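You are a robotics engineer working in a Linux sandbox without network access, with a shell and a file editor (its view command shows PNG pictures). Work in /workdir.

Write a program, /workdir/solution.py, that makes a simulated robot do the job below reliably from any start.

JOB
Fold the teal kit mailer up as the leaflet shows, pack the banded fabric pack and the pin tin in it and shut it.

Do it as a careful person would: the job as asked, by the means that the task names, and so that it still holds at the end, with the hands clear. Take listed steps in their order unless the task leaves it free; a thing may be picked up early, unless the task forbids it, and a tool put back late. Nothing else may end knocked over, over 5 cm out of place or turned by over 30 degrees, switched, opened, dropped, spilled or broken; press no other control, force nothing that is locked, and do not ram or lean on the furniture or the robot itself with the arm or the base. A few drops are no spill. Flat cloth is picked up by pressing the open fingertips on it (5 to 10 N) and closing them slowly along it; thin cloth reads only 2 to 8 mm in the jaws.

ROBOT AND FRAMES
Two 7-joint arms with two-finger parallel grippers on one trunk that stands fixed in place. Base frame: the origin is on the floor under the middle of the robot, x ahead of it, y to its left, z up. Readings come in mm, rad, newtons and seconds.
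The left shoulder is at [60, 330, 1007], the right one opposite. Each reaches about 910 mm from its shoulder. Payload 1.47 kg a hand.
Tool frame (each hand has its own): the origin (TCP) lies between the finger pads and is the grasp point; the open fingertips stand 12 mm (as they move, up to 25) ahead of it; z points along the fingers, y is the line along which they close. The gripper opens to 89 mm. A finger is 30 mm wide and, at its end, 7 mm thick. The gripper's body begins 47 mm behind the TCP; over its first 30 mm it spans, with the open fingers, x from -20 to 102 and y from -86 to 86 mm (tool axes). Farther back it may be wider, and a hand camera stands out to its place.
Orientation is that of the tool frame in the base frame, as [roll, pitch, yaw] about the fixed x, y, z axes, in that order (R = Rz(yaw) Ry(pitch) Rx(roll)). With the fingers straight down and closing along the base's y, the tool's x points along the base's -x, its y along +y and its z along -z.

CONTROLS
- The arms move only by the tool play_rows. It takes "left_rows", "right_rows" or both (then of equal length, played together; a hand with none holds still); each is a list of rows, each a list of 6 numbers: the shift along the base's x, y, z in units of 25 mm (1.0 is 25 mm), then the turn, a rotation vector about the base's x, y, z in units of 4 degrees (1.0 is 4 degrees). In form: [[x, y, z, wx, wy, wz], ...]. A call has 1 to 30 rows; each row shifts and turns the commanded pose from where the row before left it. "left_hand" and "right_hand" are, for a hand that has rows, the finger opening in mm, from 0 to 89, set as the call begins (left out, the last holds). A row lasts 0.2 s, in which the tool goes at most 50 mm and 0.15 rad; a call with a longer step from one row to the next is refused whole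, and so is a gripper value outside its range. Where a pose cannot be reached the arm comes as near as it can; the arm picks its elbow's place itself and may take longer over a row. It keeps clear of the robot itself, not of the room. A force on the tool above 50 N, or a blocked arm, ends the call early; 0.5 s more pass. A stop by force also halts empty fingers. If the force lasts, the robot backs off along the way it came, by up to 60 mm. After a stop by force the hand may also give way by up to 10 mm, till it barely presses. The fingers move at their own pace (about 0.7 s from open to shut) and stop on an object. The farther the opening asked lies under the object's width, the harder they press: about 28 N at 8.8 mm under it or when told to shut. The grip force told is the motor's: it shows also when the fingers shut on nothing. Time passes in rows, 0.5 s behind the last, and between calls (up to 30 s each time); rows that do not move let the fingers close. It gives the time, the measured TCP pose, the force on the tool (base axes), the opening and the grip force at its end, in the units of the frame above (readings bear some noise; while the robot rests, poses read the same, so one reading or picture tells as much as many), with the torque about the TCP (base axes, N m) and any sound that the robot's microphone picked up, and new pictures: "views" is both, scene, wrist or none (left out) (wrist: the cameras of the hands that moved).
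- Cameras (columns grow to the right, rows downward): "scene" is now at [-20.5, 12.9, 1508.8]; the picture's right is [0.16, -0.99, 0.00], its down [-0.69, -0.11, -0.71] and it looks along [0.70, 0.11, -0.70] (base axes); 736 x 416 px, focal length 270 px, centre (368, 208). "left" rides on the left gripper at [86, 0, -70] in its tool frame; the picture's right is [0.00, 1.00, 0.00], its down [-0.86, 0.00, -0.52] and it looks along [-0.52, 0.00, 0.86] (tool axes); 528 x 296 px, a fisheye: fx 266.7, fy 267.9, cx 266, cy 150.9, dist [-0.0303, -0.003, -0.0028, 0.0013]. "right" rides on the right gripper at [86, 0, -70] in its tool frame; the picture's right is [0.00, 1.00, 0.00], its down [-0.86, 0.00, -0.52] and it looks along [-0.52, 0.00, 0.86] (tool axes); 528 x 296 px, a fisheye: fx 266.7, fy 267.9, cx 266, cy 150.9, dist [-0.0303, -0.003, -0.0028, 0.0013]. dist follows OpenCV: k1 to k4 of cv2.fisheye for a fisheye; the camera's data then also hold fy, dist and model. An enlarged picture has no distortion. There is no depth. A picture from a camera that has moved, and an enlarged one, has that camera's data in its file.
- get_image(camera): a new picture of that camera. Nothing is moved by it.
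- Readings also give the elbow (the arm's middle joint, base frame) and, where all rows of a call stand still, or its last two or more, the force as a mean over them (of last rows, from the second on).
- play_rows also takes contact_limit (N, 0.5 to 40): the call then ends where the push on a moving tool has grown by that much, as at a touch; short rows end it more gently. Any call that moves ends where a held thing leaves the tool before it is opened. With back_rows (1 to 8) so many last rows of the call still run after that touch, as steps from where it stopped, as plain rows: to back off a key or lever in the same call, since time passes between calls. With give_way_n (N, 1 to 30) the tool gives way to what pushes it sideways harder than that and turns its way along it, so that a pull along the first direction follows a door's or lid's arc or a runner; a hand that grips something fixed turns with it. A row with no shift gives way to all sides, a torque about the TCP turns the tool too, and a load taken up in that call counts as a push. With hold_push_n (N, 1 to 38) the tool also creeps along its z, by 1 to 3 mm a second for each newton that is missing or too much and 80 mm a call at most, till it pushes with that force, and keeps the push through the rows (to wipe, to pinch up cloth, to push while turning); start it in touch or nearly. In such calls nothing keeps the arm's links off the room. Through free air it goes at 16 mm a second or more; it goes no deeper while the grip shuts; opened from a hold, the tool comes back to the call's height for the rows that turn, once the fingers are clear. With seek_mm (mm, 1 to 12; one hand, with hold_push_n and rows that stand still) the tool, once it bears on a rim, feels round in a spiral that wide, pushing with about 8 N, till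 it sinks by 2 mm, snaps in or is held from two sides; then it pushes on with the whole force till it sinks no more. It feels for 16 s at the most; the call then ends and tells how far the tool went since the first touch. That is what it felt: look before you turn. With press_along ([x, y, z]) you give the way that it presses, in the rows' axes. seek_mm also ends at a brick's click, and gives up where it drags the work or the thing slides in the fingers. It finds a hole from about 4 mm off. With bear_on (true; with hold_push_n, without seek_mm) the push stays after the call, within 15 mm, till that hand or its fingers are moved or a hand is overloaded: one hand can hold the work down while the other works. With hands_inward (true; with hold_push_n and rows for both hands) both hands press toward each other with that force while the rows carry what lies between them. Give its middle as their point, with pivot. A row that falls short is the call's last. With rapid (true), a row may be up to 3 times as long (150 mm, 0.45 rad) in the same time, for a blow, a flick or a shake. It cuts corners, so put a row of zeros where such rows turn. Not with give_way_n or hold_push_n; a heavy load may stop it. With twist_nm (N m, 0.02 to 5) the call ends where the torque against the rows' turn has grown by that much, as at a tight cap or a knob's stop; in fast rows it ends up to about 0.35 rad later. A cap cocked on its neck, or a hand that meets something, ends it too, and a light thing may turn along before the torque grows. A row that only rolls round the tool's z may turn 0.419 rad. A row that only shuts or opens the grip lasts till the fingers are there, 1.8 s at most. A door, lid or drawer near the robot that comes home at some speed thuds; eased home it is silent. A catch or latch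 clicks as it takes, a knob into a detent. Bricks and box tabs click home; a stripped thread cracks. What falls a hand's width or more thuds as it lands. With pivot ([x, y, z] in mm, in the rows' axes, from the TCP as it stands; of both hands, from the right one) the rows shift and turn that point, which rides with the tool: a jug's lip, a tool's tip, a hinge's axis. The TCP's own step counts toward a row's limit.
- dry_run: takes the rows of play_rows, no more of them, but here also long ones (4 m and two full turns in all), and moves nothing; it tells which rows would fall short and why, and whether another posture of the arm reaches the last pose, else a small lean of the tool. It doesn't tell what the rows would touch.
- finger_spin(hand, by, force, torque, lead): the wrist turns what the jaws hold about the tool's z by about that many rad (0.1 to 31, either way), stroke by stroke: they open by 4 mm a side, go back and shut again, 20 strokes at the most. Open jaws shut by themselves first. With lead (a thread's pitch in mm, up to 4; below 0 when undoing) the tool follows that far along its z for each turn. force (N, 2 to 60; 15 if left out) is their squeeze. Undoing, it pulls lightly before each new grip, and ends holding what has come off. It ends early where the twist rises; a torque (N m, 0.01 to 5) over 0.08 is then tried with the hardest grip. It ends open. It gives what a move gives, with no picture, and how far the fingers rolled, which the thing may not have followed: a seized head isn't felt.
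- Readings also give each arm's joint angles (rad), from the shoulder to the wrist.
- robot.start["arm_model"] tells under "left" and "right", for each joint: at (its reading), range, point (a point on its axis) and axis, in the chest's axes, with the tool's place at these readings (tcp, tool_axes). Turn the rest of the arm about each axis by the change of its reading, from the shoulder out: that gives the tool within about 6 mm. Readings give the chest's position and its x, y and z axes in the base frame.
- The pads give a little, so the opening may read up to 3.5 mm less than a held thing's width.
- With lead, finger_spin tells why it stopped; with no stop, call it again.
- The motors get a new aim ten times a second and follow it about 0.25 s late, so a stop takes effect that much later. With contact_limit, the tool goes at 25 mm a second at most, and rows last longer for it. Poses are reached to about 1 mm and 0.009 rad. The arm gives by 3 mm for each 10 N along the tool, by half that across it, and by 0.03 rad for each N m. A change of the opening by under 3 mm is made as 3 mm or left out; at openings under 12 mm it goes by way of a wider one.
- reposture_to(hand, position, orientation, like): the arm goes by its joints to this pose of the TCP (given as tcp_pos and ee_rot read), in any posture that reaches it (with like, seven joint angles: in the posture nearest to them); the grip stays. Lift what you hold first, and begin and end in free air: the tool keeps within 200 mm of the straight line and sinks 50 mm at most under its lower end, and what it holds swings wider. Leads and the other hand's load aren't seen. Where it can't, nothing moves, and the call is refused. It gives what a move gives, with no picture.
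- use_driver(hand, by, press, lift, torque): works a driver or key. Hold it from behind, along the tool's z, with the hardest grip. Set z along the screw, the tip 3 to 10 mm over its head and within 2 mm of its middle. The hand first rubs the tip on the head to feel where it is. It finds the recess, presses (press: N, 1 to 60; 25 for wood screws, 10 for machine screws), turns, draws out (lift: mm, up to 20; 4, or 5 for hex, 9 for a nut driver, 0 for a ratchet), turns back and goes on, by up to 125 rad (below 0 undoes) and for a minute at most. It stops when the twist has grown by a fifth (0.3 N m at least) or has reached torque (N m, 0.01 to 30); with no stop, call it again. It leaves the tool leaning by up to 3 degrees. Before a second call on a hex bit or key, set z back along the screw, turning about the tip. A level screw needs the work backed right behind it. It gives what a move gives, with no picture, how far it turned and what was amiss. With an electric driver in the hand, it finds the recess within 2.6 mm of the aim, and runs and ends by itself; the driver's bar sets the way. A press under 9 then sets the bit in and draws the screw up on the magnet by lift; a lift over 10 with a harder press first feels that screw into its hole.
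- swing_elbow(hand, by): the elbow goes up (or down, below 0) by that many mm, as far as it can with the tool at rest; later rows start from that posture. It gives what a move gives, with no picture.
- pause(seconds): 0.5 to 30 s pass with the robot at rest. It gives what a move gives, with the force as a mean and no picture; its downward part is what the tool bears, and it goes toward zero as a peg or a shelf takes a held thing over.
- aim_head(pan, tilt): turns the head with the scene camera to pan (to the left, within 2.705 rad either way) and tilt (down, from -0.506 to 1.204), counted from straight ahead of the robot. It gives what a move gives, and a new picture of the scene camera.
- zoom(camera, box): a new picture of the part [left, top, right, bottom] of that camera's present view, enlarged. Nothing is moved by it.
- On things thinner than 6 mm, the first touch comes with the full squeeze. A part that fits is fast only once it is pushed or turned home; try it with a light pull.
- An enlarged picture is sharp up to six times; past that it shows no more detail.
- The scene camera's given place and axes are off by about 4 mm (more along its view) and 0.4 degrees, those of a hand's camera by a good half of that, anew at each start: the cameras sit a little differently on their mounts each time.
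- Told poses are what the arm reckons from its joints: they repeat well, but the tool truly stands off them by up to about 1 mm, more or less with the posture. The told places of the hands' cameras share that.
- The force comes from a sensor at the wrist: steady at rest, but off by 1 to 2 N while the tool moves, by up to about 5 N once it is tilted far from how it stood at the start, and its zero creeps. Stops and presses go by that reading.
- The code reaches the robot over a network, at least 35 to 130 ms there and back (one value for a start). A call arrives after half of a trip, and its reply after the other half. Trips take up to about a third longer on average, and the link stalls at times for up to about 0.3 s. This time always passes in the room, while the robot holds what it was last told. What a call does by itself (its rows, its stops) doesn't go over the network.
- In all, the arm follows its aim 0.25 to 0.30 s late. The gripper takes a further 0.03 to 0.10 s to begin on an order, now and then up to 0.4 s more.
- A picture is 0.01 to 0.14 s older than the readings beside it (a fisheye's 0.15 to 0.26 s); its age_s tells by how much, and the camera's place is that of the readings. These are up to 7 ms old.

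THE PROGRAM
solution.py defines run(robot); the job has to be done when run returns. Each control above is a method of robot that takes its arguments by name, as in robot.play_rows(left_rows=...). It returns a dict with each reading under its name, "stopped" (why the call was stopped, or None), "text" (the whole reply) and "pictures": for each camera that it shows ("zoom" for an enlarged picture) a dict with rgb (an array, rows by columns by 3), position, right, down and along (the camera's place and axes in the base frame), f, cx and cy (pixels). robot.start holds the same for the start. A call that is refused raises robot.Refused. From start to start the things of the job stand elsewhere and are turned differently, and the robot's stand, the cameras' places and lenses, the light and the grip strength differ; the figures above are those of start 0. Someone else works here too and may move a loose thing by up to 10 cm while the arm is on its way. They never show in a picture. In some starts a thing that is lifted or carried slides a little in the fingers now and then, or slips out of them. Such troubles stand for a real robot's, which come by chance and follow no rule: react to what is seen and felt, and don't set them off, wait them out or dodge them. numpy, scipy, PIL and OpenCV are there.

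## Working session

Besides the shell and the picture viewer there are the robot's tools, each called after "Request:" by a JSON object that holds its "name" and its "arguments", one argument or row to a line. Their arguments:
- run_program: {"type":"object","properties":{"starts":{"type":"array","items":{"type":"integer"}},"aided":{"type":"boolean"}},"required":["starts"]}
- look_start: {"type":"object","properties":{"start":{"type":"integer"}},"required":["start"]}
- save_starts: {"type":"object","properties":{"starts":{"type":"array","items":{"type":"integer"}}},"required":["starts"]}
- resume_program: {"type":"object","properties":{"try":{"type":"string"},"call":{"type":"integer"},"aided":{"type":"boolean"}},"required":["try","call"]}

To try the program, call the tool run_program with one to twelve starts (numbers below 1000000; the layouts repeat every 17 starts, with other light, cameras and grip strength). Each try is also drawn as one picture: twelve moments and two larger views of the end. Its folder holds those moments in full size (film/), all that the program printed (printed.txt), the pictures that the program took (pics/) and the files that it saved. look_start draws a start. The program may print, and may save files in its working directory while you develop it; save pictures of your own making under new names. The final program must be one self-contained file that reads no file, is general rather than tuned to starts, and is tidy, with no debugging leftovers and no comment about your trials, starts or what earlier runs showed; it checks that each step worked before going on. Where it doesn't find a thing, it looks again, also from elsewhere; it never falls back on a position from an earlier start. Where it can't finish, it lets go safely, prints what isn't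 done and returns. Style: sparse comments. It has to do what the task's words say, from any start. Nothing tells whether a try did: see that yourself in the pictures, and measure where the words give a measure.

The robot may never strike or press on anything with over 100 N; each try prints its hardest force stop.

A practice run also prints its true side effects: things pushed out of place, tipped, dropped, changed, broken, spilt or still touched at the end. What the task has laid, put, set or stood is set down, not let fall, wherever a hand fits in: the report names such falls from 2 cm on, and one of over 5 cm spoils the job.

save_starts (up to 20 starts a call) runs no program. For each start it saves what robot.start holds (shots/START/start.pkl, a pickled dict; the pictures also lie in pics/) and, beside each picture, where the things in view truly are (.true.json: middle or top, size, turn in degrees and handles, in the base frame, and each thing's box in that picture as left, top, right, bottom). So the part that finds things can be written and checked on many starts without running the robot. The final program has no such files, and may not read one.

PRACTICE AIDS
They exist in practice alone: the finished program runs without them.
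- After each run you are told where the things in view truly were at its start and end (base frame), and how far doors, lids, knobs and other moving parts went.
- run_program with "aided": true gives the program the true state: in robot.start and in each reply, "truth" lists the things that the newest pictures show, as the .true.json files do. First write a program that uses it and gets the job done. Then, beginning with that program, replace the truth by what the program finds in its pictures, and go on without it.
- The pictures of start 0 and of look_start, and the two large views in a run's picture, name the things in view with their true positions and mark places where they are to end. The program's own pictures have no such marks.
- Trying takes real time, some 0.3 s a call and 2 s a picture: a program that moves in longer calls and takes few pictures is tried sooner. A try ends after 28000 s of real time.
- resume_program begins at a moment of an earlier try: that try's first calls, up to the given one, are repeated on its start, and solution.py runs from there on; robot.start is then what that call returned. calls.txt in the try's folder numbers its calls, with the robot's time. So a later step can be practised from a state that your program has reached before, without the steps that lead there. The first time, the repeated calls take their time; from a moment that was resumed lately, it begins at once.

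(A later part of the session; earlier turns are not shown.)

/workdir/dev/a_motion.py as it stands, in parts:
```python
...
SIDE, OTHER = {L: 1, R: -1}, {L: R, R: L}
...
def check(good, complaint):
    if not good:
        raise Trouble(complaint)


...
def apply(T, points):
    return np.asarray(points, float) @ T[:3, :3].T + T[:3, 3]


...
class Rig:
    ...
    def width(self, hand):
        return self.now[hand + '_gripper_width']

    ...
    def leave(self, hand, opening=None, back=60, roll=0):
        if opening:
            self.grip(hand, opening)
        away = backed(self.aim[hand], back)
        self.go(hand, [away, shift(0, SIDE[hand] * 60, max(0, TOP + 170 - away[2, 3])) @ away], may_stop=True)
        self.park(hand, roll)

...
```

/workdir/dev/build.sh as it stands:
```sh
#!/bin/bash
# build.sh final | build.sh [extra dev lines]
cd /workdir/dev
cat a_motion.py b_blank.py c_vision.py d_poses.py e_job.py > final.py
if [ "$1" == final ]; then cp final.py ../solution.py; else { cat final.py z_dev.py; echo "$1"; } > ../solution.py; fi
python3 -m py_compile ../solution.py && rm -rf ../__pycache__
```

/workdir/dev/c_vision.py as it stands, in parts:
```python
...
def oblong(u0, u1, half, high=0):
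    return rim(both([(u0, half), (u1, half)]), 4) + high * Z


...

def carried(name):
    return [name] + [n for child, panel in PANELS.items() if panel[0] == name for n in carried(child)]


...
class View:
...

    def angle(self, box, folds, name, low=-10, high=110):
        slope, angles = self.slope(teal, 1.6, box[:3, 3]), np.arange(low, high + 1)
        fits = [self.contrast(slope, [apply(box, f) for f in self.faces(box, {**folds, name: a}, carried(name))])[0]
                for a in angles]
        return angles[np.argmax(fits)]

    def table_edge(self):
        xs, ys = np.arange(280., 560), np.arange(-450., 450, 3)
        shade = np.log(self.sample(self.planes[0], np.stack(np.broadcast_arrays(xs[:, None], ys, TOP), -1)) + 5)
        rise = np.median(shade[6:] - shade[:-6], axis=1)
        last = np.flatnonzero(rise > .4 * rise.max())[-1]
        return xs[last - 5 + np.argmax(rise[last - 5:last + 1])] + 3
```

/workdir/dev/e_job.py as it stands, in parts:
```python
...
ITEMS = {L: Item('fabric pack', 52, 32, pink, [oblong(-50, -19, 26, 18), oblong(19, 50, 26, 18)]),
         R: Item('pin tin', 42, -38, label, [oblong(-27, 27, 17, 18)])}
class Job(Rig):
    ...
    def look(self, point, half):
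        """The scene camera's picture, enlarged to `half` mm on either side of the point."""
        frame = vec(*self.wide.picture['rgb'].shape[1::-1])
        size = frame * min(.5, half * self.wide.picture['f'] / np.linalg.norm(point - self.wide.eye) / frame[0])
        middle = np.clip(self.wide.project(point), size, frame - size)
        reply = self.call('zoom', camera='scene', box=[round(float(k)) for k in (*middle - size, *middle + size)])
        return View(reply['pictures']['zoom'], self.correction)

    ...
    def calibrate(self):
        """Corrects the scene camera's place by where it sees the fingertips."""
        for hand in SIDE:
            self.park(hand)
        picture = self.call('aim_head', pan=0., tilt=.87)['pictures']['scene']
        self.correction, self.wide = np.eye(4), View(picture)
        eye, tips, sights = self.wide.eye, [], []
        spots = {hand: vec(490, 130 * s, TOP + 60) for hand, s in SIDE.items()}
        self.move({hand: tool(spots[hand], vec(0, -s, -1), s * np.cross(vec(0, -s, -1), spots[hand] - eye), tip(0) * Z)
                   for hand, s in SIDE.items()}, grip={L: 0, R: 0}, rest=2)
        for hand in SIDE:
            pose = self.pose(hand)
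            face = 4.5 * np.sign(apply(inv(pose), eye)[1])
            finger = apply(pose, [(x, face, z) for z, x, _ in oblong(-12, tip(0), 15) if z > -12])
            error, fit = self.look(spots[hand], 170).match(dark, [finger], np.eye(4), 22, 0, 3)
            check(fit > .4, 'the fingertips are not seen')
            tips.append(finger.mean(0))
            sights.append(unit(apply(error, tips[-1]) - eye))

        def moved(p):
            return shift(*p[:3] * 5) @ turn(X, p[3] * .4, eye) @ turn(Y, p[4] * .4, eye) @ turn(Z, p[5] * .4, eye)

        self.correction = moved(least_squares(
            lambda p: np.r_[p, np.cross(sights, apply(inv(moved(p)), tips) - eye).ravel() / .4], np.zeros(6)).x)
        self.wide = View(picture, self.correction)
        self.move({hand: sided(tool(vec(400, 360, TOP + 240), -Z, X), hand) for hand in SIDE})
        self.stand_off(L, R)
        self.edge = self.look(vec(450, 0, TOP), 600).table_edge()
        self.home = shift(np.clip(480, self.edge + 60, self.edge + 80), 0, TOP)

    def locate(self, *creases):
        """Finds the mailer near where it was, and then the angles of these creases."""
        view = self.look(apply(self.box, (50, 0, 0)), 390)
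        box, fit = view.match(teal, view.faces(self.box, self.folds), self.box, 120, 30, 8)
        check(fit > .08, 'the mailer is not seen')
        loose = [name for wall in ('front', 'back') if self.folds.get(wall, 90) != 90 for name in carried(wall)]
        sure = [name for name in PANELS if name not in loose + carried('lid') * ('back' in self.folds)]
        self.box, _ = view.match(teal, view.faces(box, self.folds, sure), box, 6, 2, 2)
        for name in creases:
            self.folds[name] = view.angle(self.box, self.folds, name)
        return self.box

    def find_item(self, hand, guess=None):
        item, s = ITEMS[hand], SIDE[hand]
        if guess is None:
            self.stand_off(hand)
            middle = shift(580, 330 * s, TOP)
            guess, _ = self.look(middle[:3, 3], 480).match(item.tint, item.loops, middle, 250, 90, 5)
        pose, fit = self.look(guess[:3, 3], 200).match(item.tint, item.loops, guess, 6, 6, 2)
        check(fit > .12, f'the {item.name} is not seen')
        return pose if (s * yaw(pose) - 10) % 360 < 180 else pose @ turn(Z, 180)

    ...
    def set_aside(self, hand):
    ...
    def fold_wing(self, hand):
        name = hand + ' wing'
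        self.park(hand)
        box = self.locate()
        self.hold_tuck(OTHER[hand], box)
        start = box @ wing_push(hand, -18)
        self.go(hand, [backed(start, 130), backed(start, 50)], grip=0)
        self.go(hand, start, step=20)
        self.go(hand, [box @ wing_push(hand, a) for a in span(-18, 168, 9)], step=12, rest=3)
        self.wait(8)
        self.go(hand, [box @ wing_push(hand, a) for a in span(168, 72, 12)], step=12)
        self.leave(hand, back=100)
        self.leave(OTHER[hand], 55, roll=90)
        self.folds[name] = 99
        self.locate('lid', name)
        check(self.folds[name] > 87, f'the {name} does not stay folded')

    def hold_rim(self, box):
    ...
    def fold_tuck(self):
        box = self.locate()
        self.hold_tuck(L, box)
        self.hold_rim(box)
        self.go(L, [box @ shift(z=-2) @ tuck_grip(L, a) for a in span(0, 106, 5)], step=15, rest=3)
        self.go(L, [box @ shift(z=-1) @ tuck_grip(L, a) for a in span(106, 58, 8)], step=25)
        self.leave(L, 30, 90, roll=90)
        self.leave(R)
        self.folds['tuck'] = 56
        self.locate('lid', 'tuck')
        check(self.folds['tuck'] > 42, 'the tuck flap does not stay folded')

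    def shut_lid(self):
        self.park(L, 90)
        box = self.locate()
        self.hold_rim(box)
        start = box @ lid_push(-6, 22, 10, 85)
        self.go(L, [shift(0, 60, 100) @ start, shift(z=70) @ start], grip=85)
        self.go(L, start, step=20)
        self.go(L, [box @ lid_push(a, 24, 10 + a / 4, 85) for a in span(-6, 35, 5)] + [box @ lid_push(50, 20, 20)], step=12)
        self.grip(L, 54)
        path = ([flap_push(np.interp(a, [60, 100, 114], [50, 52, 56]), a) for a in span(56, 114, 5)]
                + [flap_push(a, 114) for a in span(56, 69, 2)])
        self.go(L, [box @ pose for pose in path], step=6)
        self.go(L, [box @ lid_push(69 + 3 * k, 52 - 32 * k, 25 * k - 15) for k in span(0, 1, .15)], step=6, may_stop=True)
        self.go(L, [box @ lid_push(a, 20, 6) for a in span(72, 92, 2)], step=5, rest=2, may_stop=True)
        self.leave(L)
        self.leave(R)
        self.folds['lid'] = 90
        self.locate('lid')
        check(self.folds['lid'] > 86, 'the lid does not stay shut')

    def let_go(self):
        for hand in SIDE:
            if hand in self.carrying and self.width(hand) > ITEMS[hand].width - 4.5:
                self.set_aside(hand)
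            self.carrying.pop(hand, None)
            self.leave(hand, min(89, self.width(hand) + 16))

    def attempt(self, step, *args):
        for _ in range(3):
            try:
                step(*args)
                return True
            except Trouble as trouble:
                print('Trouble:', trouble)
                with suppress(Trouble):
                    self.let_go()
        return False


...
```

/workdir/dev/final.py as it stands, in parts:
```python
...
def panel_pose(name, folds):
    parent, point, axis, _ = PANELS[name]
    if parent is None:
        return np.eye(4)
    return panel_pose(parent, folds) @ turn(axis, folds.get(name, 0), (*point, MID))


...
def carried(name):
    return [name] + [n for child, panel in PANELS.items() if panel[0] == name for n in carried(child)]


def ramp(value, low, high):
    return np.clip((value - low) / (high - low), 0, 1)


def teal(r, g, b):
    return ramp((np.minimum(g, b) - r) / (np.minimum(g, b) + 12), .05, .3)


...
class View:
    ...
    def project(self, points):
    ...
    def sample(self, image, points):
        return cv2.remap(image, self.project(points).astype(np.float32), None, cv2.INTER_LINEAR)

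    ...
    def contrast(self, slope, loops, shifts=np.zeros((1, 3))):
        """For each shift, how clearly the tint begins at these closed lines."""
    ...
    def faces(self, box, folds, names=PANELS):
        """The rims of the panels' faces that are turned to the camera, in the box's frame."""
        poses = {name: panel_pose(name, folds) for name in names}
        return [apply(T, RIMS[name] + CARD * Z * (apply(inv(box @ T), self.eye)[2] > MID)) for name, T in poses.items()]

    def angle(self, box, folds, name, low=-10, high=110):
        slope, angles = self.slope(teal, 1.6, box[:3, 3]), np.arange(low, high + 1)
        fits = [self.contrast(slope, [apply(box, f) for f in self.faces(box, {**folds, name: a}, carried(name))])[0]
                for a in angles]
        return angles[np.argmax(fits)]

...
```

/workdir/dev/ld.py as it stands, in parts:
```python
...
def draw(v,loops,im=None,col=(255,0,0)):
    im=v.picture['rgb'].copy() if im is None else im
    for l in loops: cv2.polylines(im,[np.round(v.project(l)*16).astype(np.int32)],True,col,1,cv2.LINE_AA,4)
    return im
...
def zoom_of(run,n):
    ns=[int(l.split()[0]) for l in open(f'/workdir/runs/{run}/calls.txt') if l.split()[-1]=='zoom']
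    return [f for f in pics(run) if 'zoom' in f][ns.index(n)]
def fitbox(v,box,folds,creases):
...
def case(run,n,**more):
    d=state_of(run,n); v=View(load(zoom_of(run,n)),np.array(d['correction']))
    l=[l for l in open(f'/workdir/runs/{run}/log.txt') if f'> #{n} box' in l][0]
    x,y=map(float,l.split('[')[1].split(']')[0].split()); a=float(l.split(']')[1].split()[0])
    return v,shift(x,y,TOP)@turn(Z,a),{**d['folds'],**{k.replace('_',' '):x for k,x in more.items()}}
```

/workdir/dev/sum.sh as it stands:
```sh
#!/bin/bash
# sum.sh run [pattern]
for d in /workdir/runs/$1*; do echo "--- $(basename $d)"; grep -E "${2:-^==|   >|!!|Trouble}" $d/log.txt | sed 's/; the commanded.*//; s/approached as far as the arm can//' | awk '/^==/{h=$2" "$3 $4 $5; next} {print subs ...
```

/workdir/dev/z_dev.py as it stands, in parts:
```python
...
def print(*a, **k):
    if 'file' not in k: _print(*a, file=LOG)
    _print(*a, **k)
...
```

```bash
cd /workdir/dev; ls /workdir/runs | tail -8; ./sum.sh 048_start0 | tail -42; ./sum.sh 048_start8 | tail -22;  ./sum.sh 048_start13 | tail -22; cat mont.py
```

```text
045_start11
045_start4
045_start8
046_start11
047_start11
048_start0
048_start13
048_start8
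      > #75 box [499.5   1.4] 0.6 err [-1.5  1.4] -0.4 est fro=82 | fro=82
#75 raise_back()    > #78 box [499.5   0.9] 0.6 err [-1.5  0.9] -0.4 est fro=82 | fro=82
   #103 t253 raise_back.leave r p[ 508. -212.  807.] F[-1.  0.  0.] w72.1   !! stopped in row 3 (right hand): the held thing left the tool
      > #105 box [506.5  -1.8] 0.9 err [-0.5  1.2] -0.1 est bac=68 | 
#105 crease_back()    > #108 box [506.   -2.8] 0.7 err [-1.   0.2] -0.3 est bac=68 | 
   #118 t320 crease_back.leave r p[ 509. -220.  816.] F[-1. -0.  1.] w72.1   !! stopped in row 3 (right hand): the held thing left the tool
      > #120 box [504.   -1.3] 1.6 err [-1.   1.7] -0.4 est bac=90 | lbear=-21 rbear=-21
#120 fold_ears('right',)    > #123 box [504.   -1.9] 1.7 err [-1.   1.1] -0.3 est fro=79 | lbear=-21 rbear=-21
      > #143 box [507.   -0.9] -0.5 err [-1.   0.1] -0.5 est fro=82 bac=77 rbear=83 rfear=84 | lbear=-21 rbear=82 rfear=81
#143 fold_ears('left',)    > #146 box [507.   -0.9] -0.5 err [-1.   0.1] -0.5 est fro=82 | lbear=-21 rbear=82 rfear=81
      > #166 box [508.   -0.4] -0.2 err [-1.   0.6] -0.2 est fro=82 bac=75 lbear=78 lfear=84 | lbear=78 lfear=82 rbear=82 rfear=81
#166 right_back()    > #168 box [508.   -0.4] -0.2 err [-1.   0.6] -0.2 est bac=75 | lbear=78 lfear=82 rbear=82 rfear=81
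      > #170 box [508.   -0.4] -0.2 err [-1.   0.6] -0.2 est fro=82 | lbear=78 lfear=82 rbear=82 rfear=81
      > #182 box [508.   -0.8] -0.5 err [-1.   0.2] -0.5 est bac=87 | lbear=78 lfear=82 rbear=82 rfear=81
#182 roll_side('left',)    > #185 box [508.   -0.8] -0.5 err [-1.   0.2] -0.5 est fro=82 | lbear=78 lfear=82 rbear=82 rfear=81
   #208 t504 roll_side.press l p[509.  82. 830.] F[-8.  5. 24.] w0.0   !! heard: click, click
#214 roll_side('right',)    > #217 box [507.4   1. ] 0.2 err [-1.6  2. ] 0.2 est fro=88 | lbear=90 lfear=90 linn=93 lout=90 ltop=86 rbear=82 rfear=81
   #231 t553 _run_code.roll_side r p[509. -68. 800.] F[-2. -1.  2.] w46.9   !! stopped in row 4 (right hand): the held thing left the tool
   #232 t555 _run_code.roll_side r p[508. -72. 790.] F[-0.  0.  2.] w40.1   !! stopped in row 4 (right hand): the held thing left the tool
   #233 t556 _run_code.roll_side r p[508. -77. 779.] F[-1.  0.  2.] w30.3   !! stopped in row 4 (right hand): the held thing left the tool
   #235 t561 roll_side.press r p[510. -85. 772.] F[ -6. -10.  29.] w9.5   !! heard: click, click
#246 pack('left',)    > #250 fabric pack [528.6 470.6] 59.9 err [ 0.6 -0.4] -0.1
      > #252 fabric pack [528.6 470.1] 59.9 err [ 0.6 -0.9] -0.1
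      > #256 box [505.5  -2.1] 0.0 err [-1.5 -0.1] 0.0 est  | lbear=90 lout=90 ltop=86 rbear=90 rfear=90 rinn=86 rout=90 rtop=93
#264 pack('right',)    > #268 pin tin [ 525.5 -467.4] -60.1 err [-2.5  1.6] -0.1
      > #270 pin tin [ 525.5 -467.4] -60.1 err [-2.5  1.6] -0.1
      > #274 box [506.5  -2.1] 0.0 err [-1.5 -0.1] 0.0 est  | lbear=90 lfear=90 linn=94 lout=90 ltop=86 rbear=90 rfear=90 rinn=86 rout=90 rtop=93
#282 fold_wing('left',)    > #284 box [506.5  -2.1] 0.0 err [-1.5 -0.1] 0.0 est  | lbear=90 lfear=90 linn=94 lout=90 ltop=86 rbear=90 rfear=90 rinn=86 rout=90 rtop=93
      > #300 box [506.   -2.1] -0.3 err [-2.  -0.1] -0.3 est lid=-1 lwin=98 | lbear=90 lfear=90 linn=94 lout=90 ltop=86 lwin=98 rbear=90 rfear=90 rinn=86 rout=90 rtop=93
#300 fold_wing('right',)    > #302 box [506.   -2.1] -0.6 err [-2.  -0.1] -0.6 est  | lbear=90 lfear=90 linn=94 lout=90 ltop=86 lwin=98 rbear=90 rfear=90 rinn=86 rout=90 rtop=93
      > #318 box [508.5  -1.5] -1.0 err [-1.5 -0.5] 0.0 est lid=0 rwin=98 | lbear=90 lfear=90 linn=94 lout=90 ltop=86 lwin=98 rbear=90 rfear=90 rinn=86 rout=90 rtop=93 rwin=98
#318 fold_tuck()    > #319 box [508.5  -1.6] -1.3 err [-1.5 -0.6] -0.3 est  | lbear=90 lfear=90 linn=94 lout=90 ltop=86 lwin=98 rbear=90 rfear=90 rinn=86 rout=90 rtop=93 rwin=98
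      > #335 box [513.    0.6] -1.7 err [-1.   0.6] -0.7 est lid=-1 tuc=110 | lbear=90 lfear=90 linn=94 lout=90 ltop=86 lwin=98 rbear=90 rfear=90 rinn=86 rout=90 rtop=93 rwin=98
#335 shut_lid()    > #337 box [513.    0.2] -2.0 err [-1.   0.2] -1.0 est  | lbear=90 lfear=90 linn=94 lout=90 ltop=86 lwin=98 rbear=90 rfear=90 rinn=86 rout=90 rtop=93 rwin=98
      > #352 box [514.5   0.3] -1.7 err [-1.5  0.3] -0.7 est lid=41 | lbear=90 lfear=90 linn=94 lout=90 ltop=85 lwin=98 rbear=90 rfear=90 rinn=86 rout=90 rtop=93 rwin=98
   Trouble: the lid does not stay shut
      > #360 box [514.5   0.8] -1.4 err [-1.5  0.8] -0.4 est  | lbear=90 lfear=90 linn=94 lout=90 ltop=85 lwin=98 rbear=90 rfear=90 rinn=86 rout=90 rtop=93 rwin=98
      > #375 box [516.   -0.2] -1.4 err [-1.  -0.2] -0.4 est lid=41 | lbear=90 lfear=90 linn=94 lout=90 ltop=85 lwin=98 rbear=90 rfear=90 rinn=86 rout=90 rtop=93 rwin=98
   Trouble: the lid does not stay shut
      > #383 box [516.   -0.2] -1.4 err [-1.  -0.2] -0.4 est  | lbear=90 lfear=90 linn=94 lout=90 ltop=85 lwin=98 rbear=90 rfear=90 rinn=86 rout=90 rtop=93 rwin=98
      > #398 box [517.5   0.3] -0.7 err [-0.5  0.3] 0.3 est lid=41 | lbear=90 lfear=90 linn=94 lout=90 ltop=85 lwin=98 rbear=90 rfear=90 rinn=86 rout=90 rtop=93 rwin=98
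   Trouble: the lid does not stay shut
   #195 t454 _run_code.roll_side l p[478.  76. 779.] F[0. 1. 2.] w29.6   !! stopped in row 4 (left hand): the held thing left the tool
   #197 t459 roll_side.press l p[481.  85. 768.] F[-5.  8. 32.] w9.2   !! heard: click, click
#208 roll_side('right',)    > #211 box [477.1   2.9] 0.0 err [-0.9  1.9] 0.0 est fro=87 | lbear=90 lfear=90 linn=86 lout=90 ltop=93 rbear=79 rfear=80
   #225 t516 _run_code.roll_side r p[478. -69. 805.] F[-1.  1.  1.] w47.2   !! stopped in row 3 (right hand): the held thing left the tool
   #229 t524 roll_side.press r p[480. -84. 768.] F[-5. -8. 33.] w9.2   !! heard: click, click
#240 pack('left',)    > #244 fabric pack [479.2 469.4] 60.8 err [-0.8 -2.6] -0.2
      > #246 fabric pack [479.2 469.4] 60.8 err [-0.8 -2.6] -0.2
      > #250 box [476.5   0.8] 0.3 err [-1.5 -0.2] 0.3 est  | lbear=90 lout=90 ltop=93 rbear=90 rfear=90 rinn=88 rout=90 rtop=92
#258 pack('right',)    > #262 pin tin [ 480.2 -472.4] -60.1 err [-0.8  0.6] -0.1
      > #264 pin tin [ 480.7 -472.9] -60.1 err [-0.3  0.1] -0.1
      > #268 box [477.    0.8] 0.0 err [-1.  -0.2] 0.0 est  | lbear=90 lfear=90 linn=87 lout=90 ltop=93 rbear=90 rfear=90 rout=90 rtop=92
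#276 fold_wing('left',)    > #278 box [477.    0.7] 0.3 err [-1.  -0.3] 0.3 est  | lbear=90 lfear=90 linn=87 lout=90 ltop=93 rbear=90 rfear=90 rinn=88 rout=90 rtop=92
      > #294 box [476.5   0.7] 0.3 err [-0.5 -0.3] 0.3 est lid=-1 lwin=91 | lbear=90 lfear=90 linn=87 lout=90 ltop=93 lwin=99 rbear=90 rfear=90 rinn=88 rout=90 rtop=92
#294 fold_wing('right',)    > #296 box [476.5   0.7] 0.3 err [-0.5 -0.3] 0.3 est  | lbear=90 lfear=90 linn=87 lout=90 ltop=93 lwin=99 rbear=90 rfear=90 rinn=88 rout=90 rtop=92
      > #312 box [477.    0.7] 0.3 err [-1.  -0.3] 0.3 est lid=39 rwin=81 | lbear=90 lfear=90 linn=87 lout=90 ltop=93 lwin=99 rbear=90 rfear=90 rinn=88 rout=90 rtop=92 rwin=97
   Trouble: the right wing does not stay folded
      > #320 box [477.5   1.2] 0.0 err [-0.5  0.2] 0.0 est  | lbear=90 lfear=90 linn=87 lout=90 ltop=93 lwin=99 rbear=90 rfear=90 rinn=88 rout=90 rtop=92 rwin=97
      > #336 box [478.5   1.1] 0.0 err [-0.5  0.1] 0.0 est lid=40 rwin=14 | lbear=90 lfear=90 linn=87 lout=90 ltop=93 lwin=99 rbear=90 rfear=90 rinn=88 rout=90 rtop=92 rwin=99
   Trouble: the right wing does not stay folded
      > #344 box [478.5   1.1] 0.0 err [-0.5  0.1] 0.0 est  | lbear=90 lfear=90 linn=87 lout=90 ltop=93 lwin=99 rbear=90 rfear=90 rinn=88 rout=90 rtop=92 rwin=99
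      > #360 box [479.5   1.1] -0.3 err [-0.5  0.1] -0.3 est lid=39 rwin=81 | lbear=90 lfear=90 linn=87 lout=90 ltop=93 lwin=99 rbear=90 rfear=90 rinn=88 rout=90 rtop=92 rwin=99
   Trouble: the right wing does not stay folded
   #218 t521 _run_code.roll_side l p[478.  71. 790.] F[-0.  0.  1.] w40.3   !! stopped in row 3 (left hand): the held thing left the tool
   #219 t523 _run_code.roll_side l p[478.  77. 780.] F[-0.  0.  0.] w30.4   !! stopped in row 4 (left hand): the held thing left the tool
   #221 t528 roll_side.press l p[481.  85. 771.] F[-6. 10. 31.] w9.3   !! heard: click, click
#232 roll_side('right',)    > #235 box [476.9   2.9] 0.3 err [-1.1  0.9] 0.3 est fro=88 | lbear=90 lfear=90 linn=86 lout=90 ltop=93 rbear=79 rfear=81
   #253 t590 roll_side.press r p[479. -85. 778.] F[ -7. -11.  31.] w9.3   !! heard: click, click
#264 pack('left',)    > #268 fabric pack [477.9 470.3] 59.9 err [-1.1 -1.7] -0.1
      > #270 fabric pack [477.9 470.3] 59.9 err [-1.1 -1.7] -0.1
      > #274 box [476.5  -1. ] -0.3 err [-0.5 -0. ] -0.3 est  | lbear=90 lfear=90 lout=90 rbear=90 rfear=90 rinn=86 rout=90 rtop=93
#282 pack('right',)    > #286 pin tin [ 478.3 -470.2] -60.1 err [ 0.3 -0.2] -0.1
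      > #288 pin tin [ 478.3 -470.2] -60.1 err [ 0.3 -0.2] -0.1
      > #292 box [477.5  -0.9] -0.7 err [-0.5  0.1] -0.7 est  | lbear=90 lfear=90 linn=87 lout=90 ltop=93 rbear=90 rfear=90 rinn=86 rout=90 rtop=93
#300 fold_wing('left',)    > #302 box [477.5  -0.4] -0.7 err [-0.5  0.6] -0.7 est  | lbear=90 lfear=90 linn=87 lout=90 ltop=93 rbear=90 rfear=90 rinn=86 rout=90 rtop=93
      > #318 box [477.5  -1.4] -0.7 err [-0.5 -0.4] -0.7 est lid=-1 lwin=98 | lbear=90 lfear=90 linn=87 lout=90 ltop=93 lwin=99 rbear=90 rfear=90 rinn=86 rout=90 rtop=93
#318 fold_wing('right',)    > #320 box [477.5  -1.4] -0.7 err [-0.5 -0.4] -0.7 est  | lbear=90 lfear=90 linn=87 lout=90 ltop=93 lwin=99 rbear=90 rfear=90 rinn=86 rout=90 rtop=93
      > #336 box [477.5   0.1] -0.7 err [-0.5  0.1] 0.3 est lid=39 rwin=2 | lbear=90 lfear=90 linn=87 lout=90 ltop=93 lwin=99 rbear=90 rfear=90 rinn=86 rout=90 rtop=93 rwin=98
   Trouble: the right wing does not stay folded
      > #344 box [477.5   0.1] -0.7 err [-0.5  0.1] 0.3 est  | lbear=90 lfear=90 linn=87 lout=90 ltop=93 lwin=99 rbear=90 rfear=90 rinn=86 rout=90 rtop=93 rwin=98
      > #360 box [479.    0.1] -0.3 err [0.  0.1] -0.3 est lid=39 rwin=79 | lbear=90 lfear=90 linn=87 lout=90 ltop=93 lwin=98 rbear=90 rfear=90 rinn=86 rout=90 rtop=93 rwin=98
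   Trouble: the right wing does not stay folded
      > #368 box [479.    0.1] -0.3 err [0.  0.1] -0.3 est  | lbear=90 lfear=90 linn=87 lout=90 ltop=93 lwin=98 rbear=90 rfear=90 rinn=86 rout=90 rtop=93 rwin=98
      > #384 box [481.5   0.1] -0.3 err [-0.5  0.1] -0.3 est lid=40 rwin=80 | lbear=90 lfear=90 linn=87 lout=90 ltop=92 lwin=98 rbear=90 rfear=90 rinn=86 rout=90 rtop=93 rwin=99
   Trouble: the right wing does not stay folded
import sys
from PIL import Image, ImageDraw
out,cols,w=sys.argv[1],int(sys.argv[2]),int(sys.argv[3])
ims=[]
for f in sys.argv[4:]:
    im=Image.open(f).convert('RGB'); im=im.resize((w,int(im.height*w/im.width)),Image.LANCZOS)
    ImageDraw.Draw(im).text((3,3),f.split('/')[-1][:-4],fill=(255,255,0),stroke_width=1,stroke_fill=(0,0,0)); ims.append(im)
h=max(i.height for i in ims); rows=-(-len(ims)//cols)
M=Image.new('RGB',(cols*w,rows*h))
for k,i in enumerate(ims): M.paste(i,(k%cols*w,k//cols*h))
M.save(out)
```

```bash
cd /workdir/dev; cat > t2.py <<'E'
from ld import *
fs=[zoom_of('048_start0',318),zoom_of('048_start0',335),zoom_of('048_start0',352),zoom_of('048_start8',312)]
print(' '.join(fs))
E
python3 mont.py /tmp/m.png 2 736 $(python3 t2.py); tail -40 ../runs/048_start0/printed.txt; ls ../runs/048_start0
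```

```text
Trouble: the lid does not stay shut
Trouble: the lid does not stay shut
Trouble: the lid does not stay shut
Not done: shut the lid
calls.txt
film
film.png
log.txt
pics
printed.txt
solution.py
```

View /tmp/m.png

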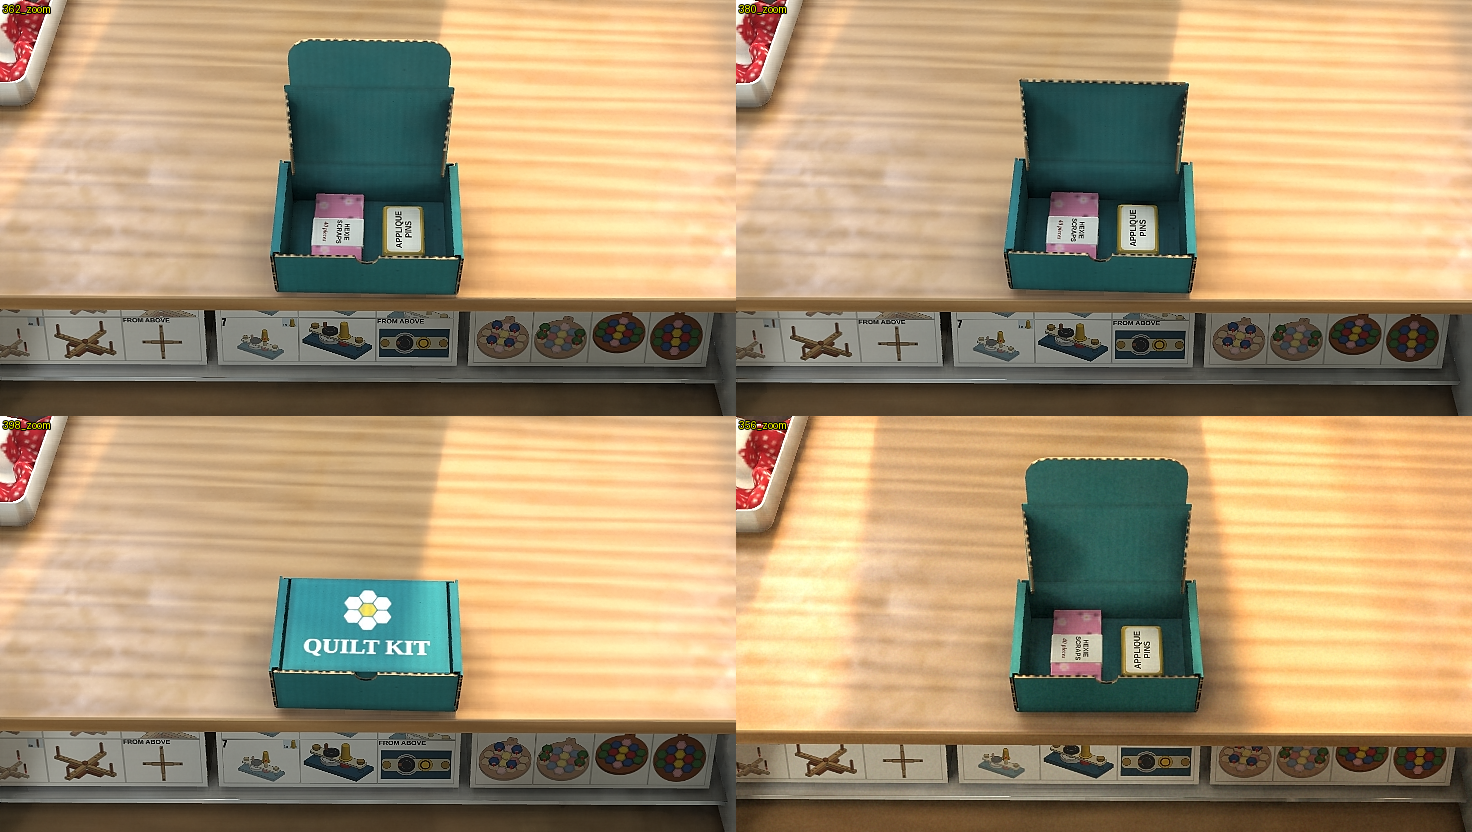

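```bash
cd /workdir/dev; cat > t2.py <<'E'
from ld import *
def curve(v,box,folds,name,angles,tint=teal,names=None):
    slope=v.slope(tint,1.6,box[:3,3])
    return np.array([v.contrast(slope,[apply(box,f) for f in v.faces(box,{**folds,name:a},names or carried(name))])[0] for a in angles])
def show(c,angles): print(' '.join(f'{a}:{100*x:.0f}' for a,x in zip(angles,c)))
A=range(60,124,3)
for run,n,w in (('048_start0',300,'left'),('048_start0',318,'right'),('048_start8',294,'left'),('048_start8',312,'right'),('048_start13',318,'left'),('048_start13',336,'right')):
    v,box,folds=case(run,n,lid=0)
    print(run,n,w,v.angle(box,folds,w+' wing')); show(curve(v,box,folds,w+' wing',A),A)
def light(r,g,b): return ramp(g/np.median(g),0,1)
v,box,folds=case('048_start0',352,tuck=90)
A=range(50,100,2)
show(curve(v,box,folds,'lid',A,light,['lid']),A)
show(curve(v,box,folds,'lid',A,teal,['lid']),A)
im=draw(v,[apply(box,f) for f in v.faces(box,{**folds,'lid':90},['lid','front'])])
Image.fromarray(np.vstack([v.picture['rgb'][140:310,250:490],im[140:310,250:490]])).resize((960,1360),Image.LANCZOS).save('/tmp/m.png')
E
python3 t2.py
```

```text
048_start0 300 left 98
60:-22 63:-22 66:-22 69:-22 72:-22 75:-21 78:-19 81:-14 84:-16 87:-17 90:-18 93:-28 96:-23 99:-9 102:-36 105:-19 108:-7 111:-5 114:-3 117:-3 120:-2 123:-2
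048_start0 318 right 98
60:-12 63:-12 66:-12 69:-11 72:-11 75:-10 78:-8 81:-4 84:-3 87:-6 90:-3 93:-4 96:-5 99:-3 102:-33 105:-28 108:-12 111:-7 114:-5 117:-4 120:-4 123:-3
048_start8 294 left 91
60:-8 63:-8 66:-8 69:-8 72:-8 75:-7 78:-5 81:-1 84:2 87:-0 90:2 93:-0 96:-7 99:-3 102:-26 105:-34 108:-16 111:-9 114:-6 117:-5 120:-5 123:-4
048_start8 312 right 98
60:-22 63:-22 66:-22 69:-22 72:-21 75:-21 78:-20 81:-17 84:-14 87:-18 90:-21 93:-34 96:-25 99:-7 102:-27 105:-10 108:-2 111:-1 114:-1 117:-1 120:-1 123:-1
048_start13 318 left 110
60:-21 63:-21 66:-21 69:-21 72:-21 75:-20 78:-19 81:-15 84:-12 87:-16 90:-14 93:-21 96:-26 99:-6 102:-32 105:-22 108:-8 111:-4 114:-3 117:-2 120:-2 123:-2
048_start13 336 right -10
60:-17 63:-17 66:-17 69:-17 72:-17 75:-16 78:-14 81:-10 84:-9 87:-12 90:-11 93:-21 96:-17 99:-12 102:-36 105:-19 108:-8 111:-5 114:-4 117:-3 120:-3 123:-2
50:-10 52:-9 54:-9 56:-10 58:-9 60:-9 62:-8 64:-8 66:-8 68:-7 70:-6 72:-3 74:-0 76:3 78:7 80:10 82:13 84:16 86:19 88:21 90:24 92:24 94:24 96:23 98:16
50:30 52:27 54:25 56:27 58:26 60:24 62:23 64:24 66:25 68:26 70:34 72:26 74:26 76:28 78:23 80:20 82:26 84:27 86:27 88:27 90:34 92:48 94:26 96:9 98:19
```

View /tmp/m.png

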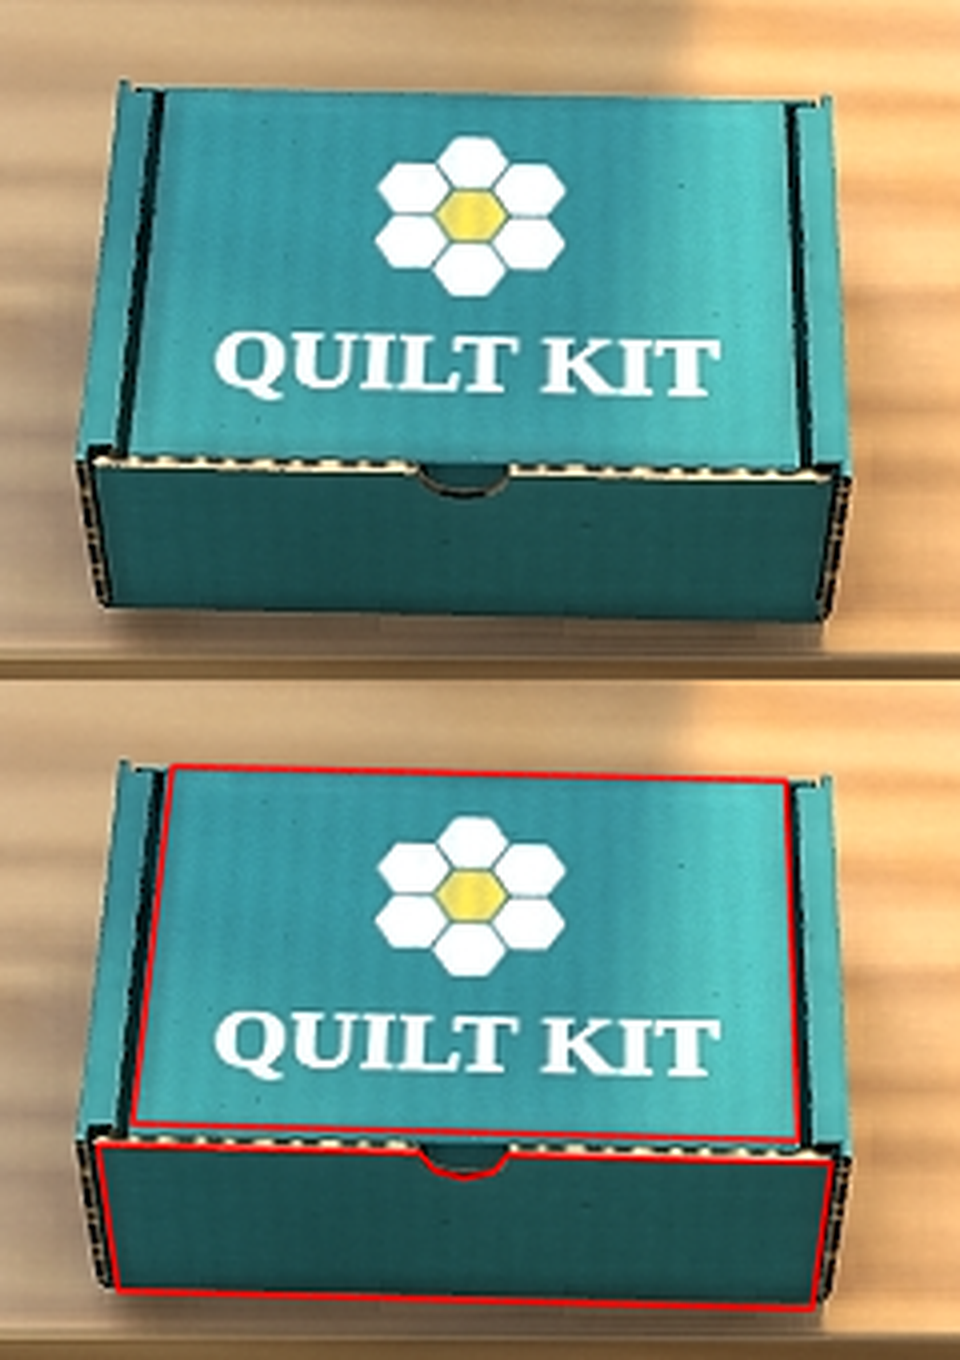

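```bash
cd /workdir/dev; cat > t2.py <<'E'
from ld import *
def stray(v,box,folds):
    mask=np.ones(v.planes[0].shape,np.uint8)
    for face in v.faces(box,folds): cv2.fillPoly(mask,[np.int32(v.project(apply(box,face)).round())],0)
    pixel=np.linalg.norm(box[:3,3]-v.eye)/v.picture['f']
    off=cv2.distanceTransform(mask,cv2.DIST_L2,3)*pixel
    m=(teal(*v.planes)>.7)&(off>3.5)&(off<15)
    return m.sum()*pixel**2
for run,n,k in (('048_start0',256,{}),('048_start0',284,{}),('048_start0',300,dict(left_wing=92)),('048_start0',300,dict(left_wing=92,right_wing=10)),('048_start0',318,dict(right_wing=92)),('048_start8',294,dict(left_wing=92)),('048_start8',312,dict(right_wing=92)),('048_start13',318,dict(left_wing=92)),('048_start13',336,dict(right_wing=92)),('048_start0',335,dict(tuck=56)),('048_start0',352,dict(tuck=90,lid=90)),('048_start0',284,dict(left_wing=92)),('048_start0',318,dict(right_wing=92,tuck=56))):
    v,box,folds=case(run,n,**{'lid':0,**k}); folds.update(front=90,back=90)
    print(run,n,k,round(stray(v,box,folds)))
v,box,folds=case('048_start0',352,tuck=90,lid=90)
T=box@panel_pose('lid',folds)
us,vs=np.arange(115.,240),np.arange(-80.,80)
img=v.sample(teal(*v.planes).astype(np.float32),apply(T,np.stack(np.broadcast_arrays(us[:,None],vs,0.),-1)))
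print([(int(u),round(float(x),2)) for u,x in zip(us,img[:,25:135].mean(1))])
print([(int(u),round(float(x),2)) for u,x in zip(vs,img[78:92].mean(0))][::4])
E
python3 t2.py
```

```text
048_start0 256 {} 2
048_start0 284 {} 0
048_start0 300 {'left_wing': 92} 2
048_start0 300 {'left_wing': 92, 'right_wing': 10} 53
048_start0 318 {'right_wing': 92} 0
048_start8 294 {'left_wing': 92} 0
048_start8 312 {'right_wing': 92} 0
048_start13 318 {'left_wing': 92} 0
048_start13 336 {'right_wing': 92} 31
048_start0 335 {'tuck': 56} 2
048_start0 352 {'tuck': 90, 'lid': 90} 0
048_start0 284 {'left_wing': 92} 829
048_start0 318 {'right_wing': 92, 'tuck': 56} 2008
[(115, 0.0), (116, 0.0), (117, 0.0), (118, 0.0), (119, 0.07), (120, 0.53), (121, 0.97), (122, 1.0), (123, 1.0), (124, 1.0), (125, 1.0), (126, 1.0), (127, 1.0), (128, 1.0), (129, 1.0), (130, 1.0), (131, 1.0), (132, 1.0), (133, 1.0), (134, 0.98), (135, 0.94), (136, 0.91), (137, 0.89), (138, 0.88), (139, 0.87), (140, 0.86), (141, 0.85), (142, 0.83), (143, 0.75), (144, 0.67), (145, 0.65), (146, 0.64), (147, 0.63), (148, 0.62), (149, 0.61), (150, 0.6), (151, 0.59), (152, 0.6), (153, 0.6), (154, 0.62), (155, 0.63), (156, 0.64), (157, 0.65), (158, 0.68), (159, 0.71), (160, 0.67), (161, 0.65), (162, 0.63), (163, 0.62), (164, 0.61), (165, 0.6), (166, 0.59), (167, 0.59), (168, 0.6), (169, 0.61), (170, 0.62), (171, 0.63), (172, 0.64), (173, 0.65), (174, 0.68), (175, 0.77), (176, 0.84), (177, 0.85), (178, 0.86), (179, 0.88), (180, 0.89), (181, 0.9), (182, 0.91), (183, 0.94), (184, 0.99), (185, 1.0), (186, 1.0), (187, 1.0), (188, 1.0), (189, 1.0), (190, 1.0), (191, 1.0), (192, 1.0), (193, 1.0), (194, 1.0), (195, 0.94), (196, 0.56), (197, 0.38), (198, 0.54), (199, 0.62), (200, 0.65), (201, 0.66), (202, 0.65), (203, 0.64), (204, 0.63), (205, 0.64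), (206, 0.64), (207, 0.63), (208, 0.62), (209, 0.58), (210, 0.43), (211, 0.49), (212, 0.85), (213, 0.95), (214, 0.95), (215, 0.98), (216, 1.0), (217, 1.0), (218, 1.0), (219, 1.0), (220, 1.0), (221, 1.0), (222, 1.0), (223, 1.0), (224, 1.0), (225, 1.0), (226, 1.0), (227, 1.0), (228, 1.0), (229, 1.0), (230, 1.0), (231, 0.98), (232, 0.66), (233, 0.25), (234, 0.18), (235, 0.21), (236, 0.56), (237, 0.92), (238, 0.93), (239, 0.89)]
[(-80, 1.0), (-76, 1.0), (-72, 1.0), (-68, 1.0), (-64, 1.0), (-60, 0.96), (-56, 0.85), (-52, 0.19), (-48, 0.83), (-44, 0.9), (-40, 0.21), (-36, 0.95), (-32, 0.9), (-28, 0.52), (-24, 0.73), (-20, 0.33), (-16, 1.0), (-12, 0.96), (-8, 0.87), (-4, 0.24), (0, 0.89), (4, 0.96), (8, 1.0), (12, 0.25), (16, 0.95), (20, 0.38), (24, 0.8), (28, 0.63), (32, 0.99), (36, 0.79), (40, 0.34), (44, 0.64), (48, 0.55), (52, 0.9), (56, 0.34), (60, 0.93), (64, 1.0), (68, 1.0), (72, 1.0), (76, 1.0)]
```

```bash
cd /workdir/dev; python3 - <<'E'
import re
p='c_vision.py'; s=open(p).read()
old=s[s.index("    def angle(self"):s.index("    def table_edge")]
new='''    def angle(self, box, folds, name):
        """The angle of a crease, by the rims of what it carries; that of the lid by its lettering."""
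        slope = self.slope(teal, 1.6, box[:3, 3])

        def fit(angle):
            bent = {**folds, name: angle}
            if name == 'lid':
                return -self.contrast(slope, [apply(box @ panel_pose(name, bent), LETTERING)])[0]
            return self.contrast(slope, [apply(box, face) for face in self.faces(box, bent, carried(name))])[0]

        return max(range(-10, 111), key=fit)

    def fits(self, box, folds):
        """Whether nothing teal sticks out of the outline that the mailer has with these folds."""
        outside = np.ones(self.planes[0].shape, np.uint8)
        for face in self.faces(box, folds):
            cv2.fillPoly(outside, [np.int32(self.project(apply(box, face)).round())], 0)
        pixel = np.linalg.norm(box[:3, 3] - self.eye) / self.picture['f']
        off = cv2.distanceTransform(outside, cv2.DIST_L2, 3) * pixel
        return np.sum((teal(*self.planes) > .7) & (off > 3.5) & (off < 15)) * pixel ** 2 < 150

'''
s=s.replace(old,new)
s=s.replace("\n\ndef carried(name)","LETTERING = oblong(195.5, 211.5, 57)\n\n\ndef carried(name)")
open(p,'w').write(s)
p='e_job.py'; s=open(p).read()
s=s.replace("""        view = self.look(apply(self.box, (50, 0, 0)), 390)
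""","""        view = self.view = self.look(apply(self.box, (50, 0, 0)), 390)
""")
s=s.replace("""        self.folds[name] = 99
        self.locate('lid', name)
        check(self.folds[name] > 87, f'the {name} does not stay folded')
""","""        self.confirm({name: 95}, f'the {name} does not stay folded')
""")
s=s.replace("""        self.folds['tuck'] = 56
        self.locate('lid', 'tuck')
        check(self.folds['tuck'] > 42, 'the tuck flap does not stay folded')
""","""        self.confirm({'tuck': 50}, 'the tuck flap does not stay folded')
""")
s=s.replace("""        self.folds['lid'] = 90
        self.locate('lid')
        check(self.folds['lid'] > 86, 'the lid does not stay shut')
""","""        self.confirm({'lid': 90, 'tuck': 90}, 'the lid does not go in')
        check(self.view.angle(self.box, self.folds, 'lid') > 86, 'the lid does not stay shut')
""")
s=s.replace("""    def find_item(self""","""    def confirm(self, folds, complaint):
        self.locate()
        check(self.view.fits(self.box, {**self.folds, **folds}), complaint)
        self.folds.update(folds)

    def find_item(self""")
s=s.replace("""        for hand in SIDE:
            if hand in self.carrying and self.width(hand) > ITEMS[hand].width - 4.5:
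                self.set_aside(hand)
            self.carrying.pop(hand, None)
            self.leave(hand, min(89, self.width(hand) + 16))
""","""        for hand in SIDE:
            with suppress(Trouble):
                if hand in self.carrying and self.width(hand) > ITEMS[hand].width - 4.5:
                    self.set_aside(hand)
                self.carrying.pop(hand, None)
                self.leave(hand, min(89, self.width(hand) + 16))
""")
s=s.replace("""                with suppress(Trouble):
                    self.let_go()
        return False""","""                self.let_go()
        return False""")
open(p,'w').write(s)
E
./build.sh ""; cat > t2.py <<'E'
from ld import *
v,box,folds=case('048_start0',352,tuck=50,lid=0)
for n in (352,375,398):
    v,box,folds=case('048_start0',n,tuck=50,lid=0)
    box,folds=fitbox(v,box,folds,['lid'])
    print(v.fits(box,{**folds,'lid':90,'tuck':90}))
E
python3 t2.py; grep -n "LETTERING" -B3 -A3 c_vision.py | head -20
```

```text
[514.5   0.2] -1.7 0.139 0.203 {'lid': 90}
True
[516.   -0.2] -1.4 0.139 0.203 {'lid': 91}
True
[517.5   0.3] -0.7 0.139 0.202 {'lid': 91}
True
14-
15-# An ear's lower edge is left out, as it lines up with the side panel's.
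16-RIMS = {name: np.array([p for p in rim(panel[3]) if 'ear' not in name or abs(p[0]) > 90]) for name, panel in PANELS.items()}
17:LETTERING = oblong(195.5, 211.5, 57)
18-
19-
20-def carried(name):
--
109-        def fit(angle):
110-            bent = {**folds, name: angle}
111-            if name == 'lid':
112:                return -self.contrast(slope, [apply(box @ panel_pose(name, bent), LETTERING)])[0]
113-            return self.contrast(slope, [apply(box, face) for face in self.faces(box, bent, carried(name))])[0]
114-
115-        return max(range(-10, 111), key=fit)
```

```bash
cd /workdir/dev; python3 - <<'E'
p='e_job.py'; s=open(p).read()
s=s.replace("""        self.locate()
        check(self.view.fits(self.box, {**self.folds, **folds}), complaint)
        self.folds.update(folds)
""","""        self.folds.update(folds)
        self.locate()
        check(self.view.fits(self.box, self.folds), complaint)
""")
open(p,'w').write(s)
E
./build.sh ""
```

```text
(no output)
```

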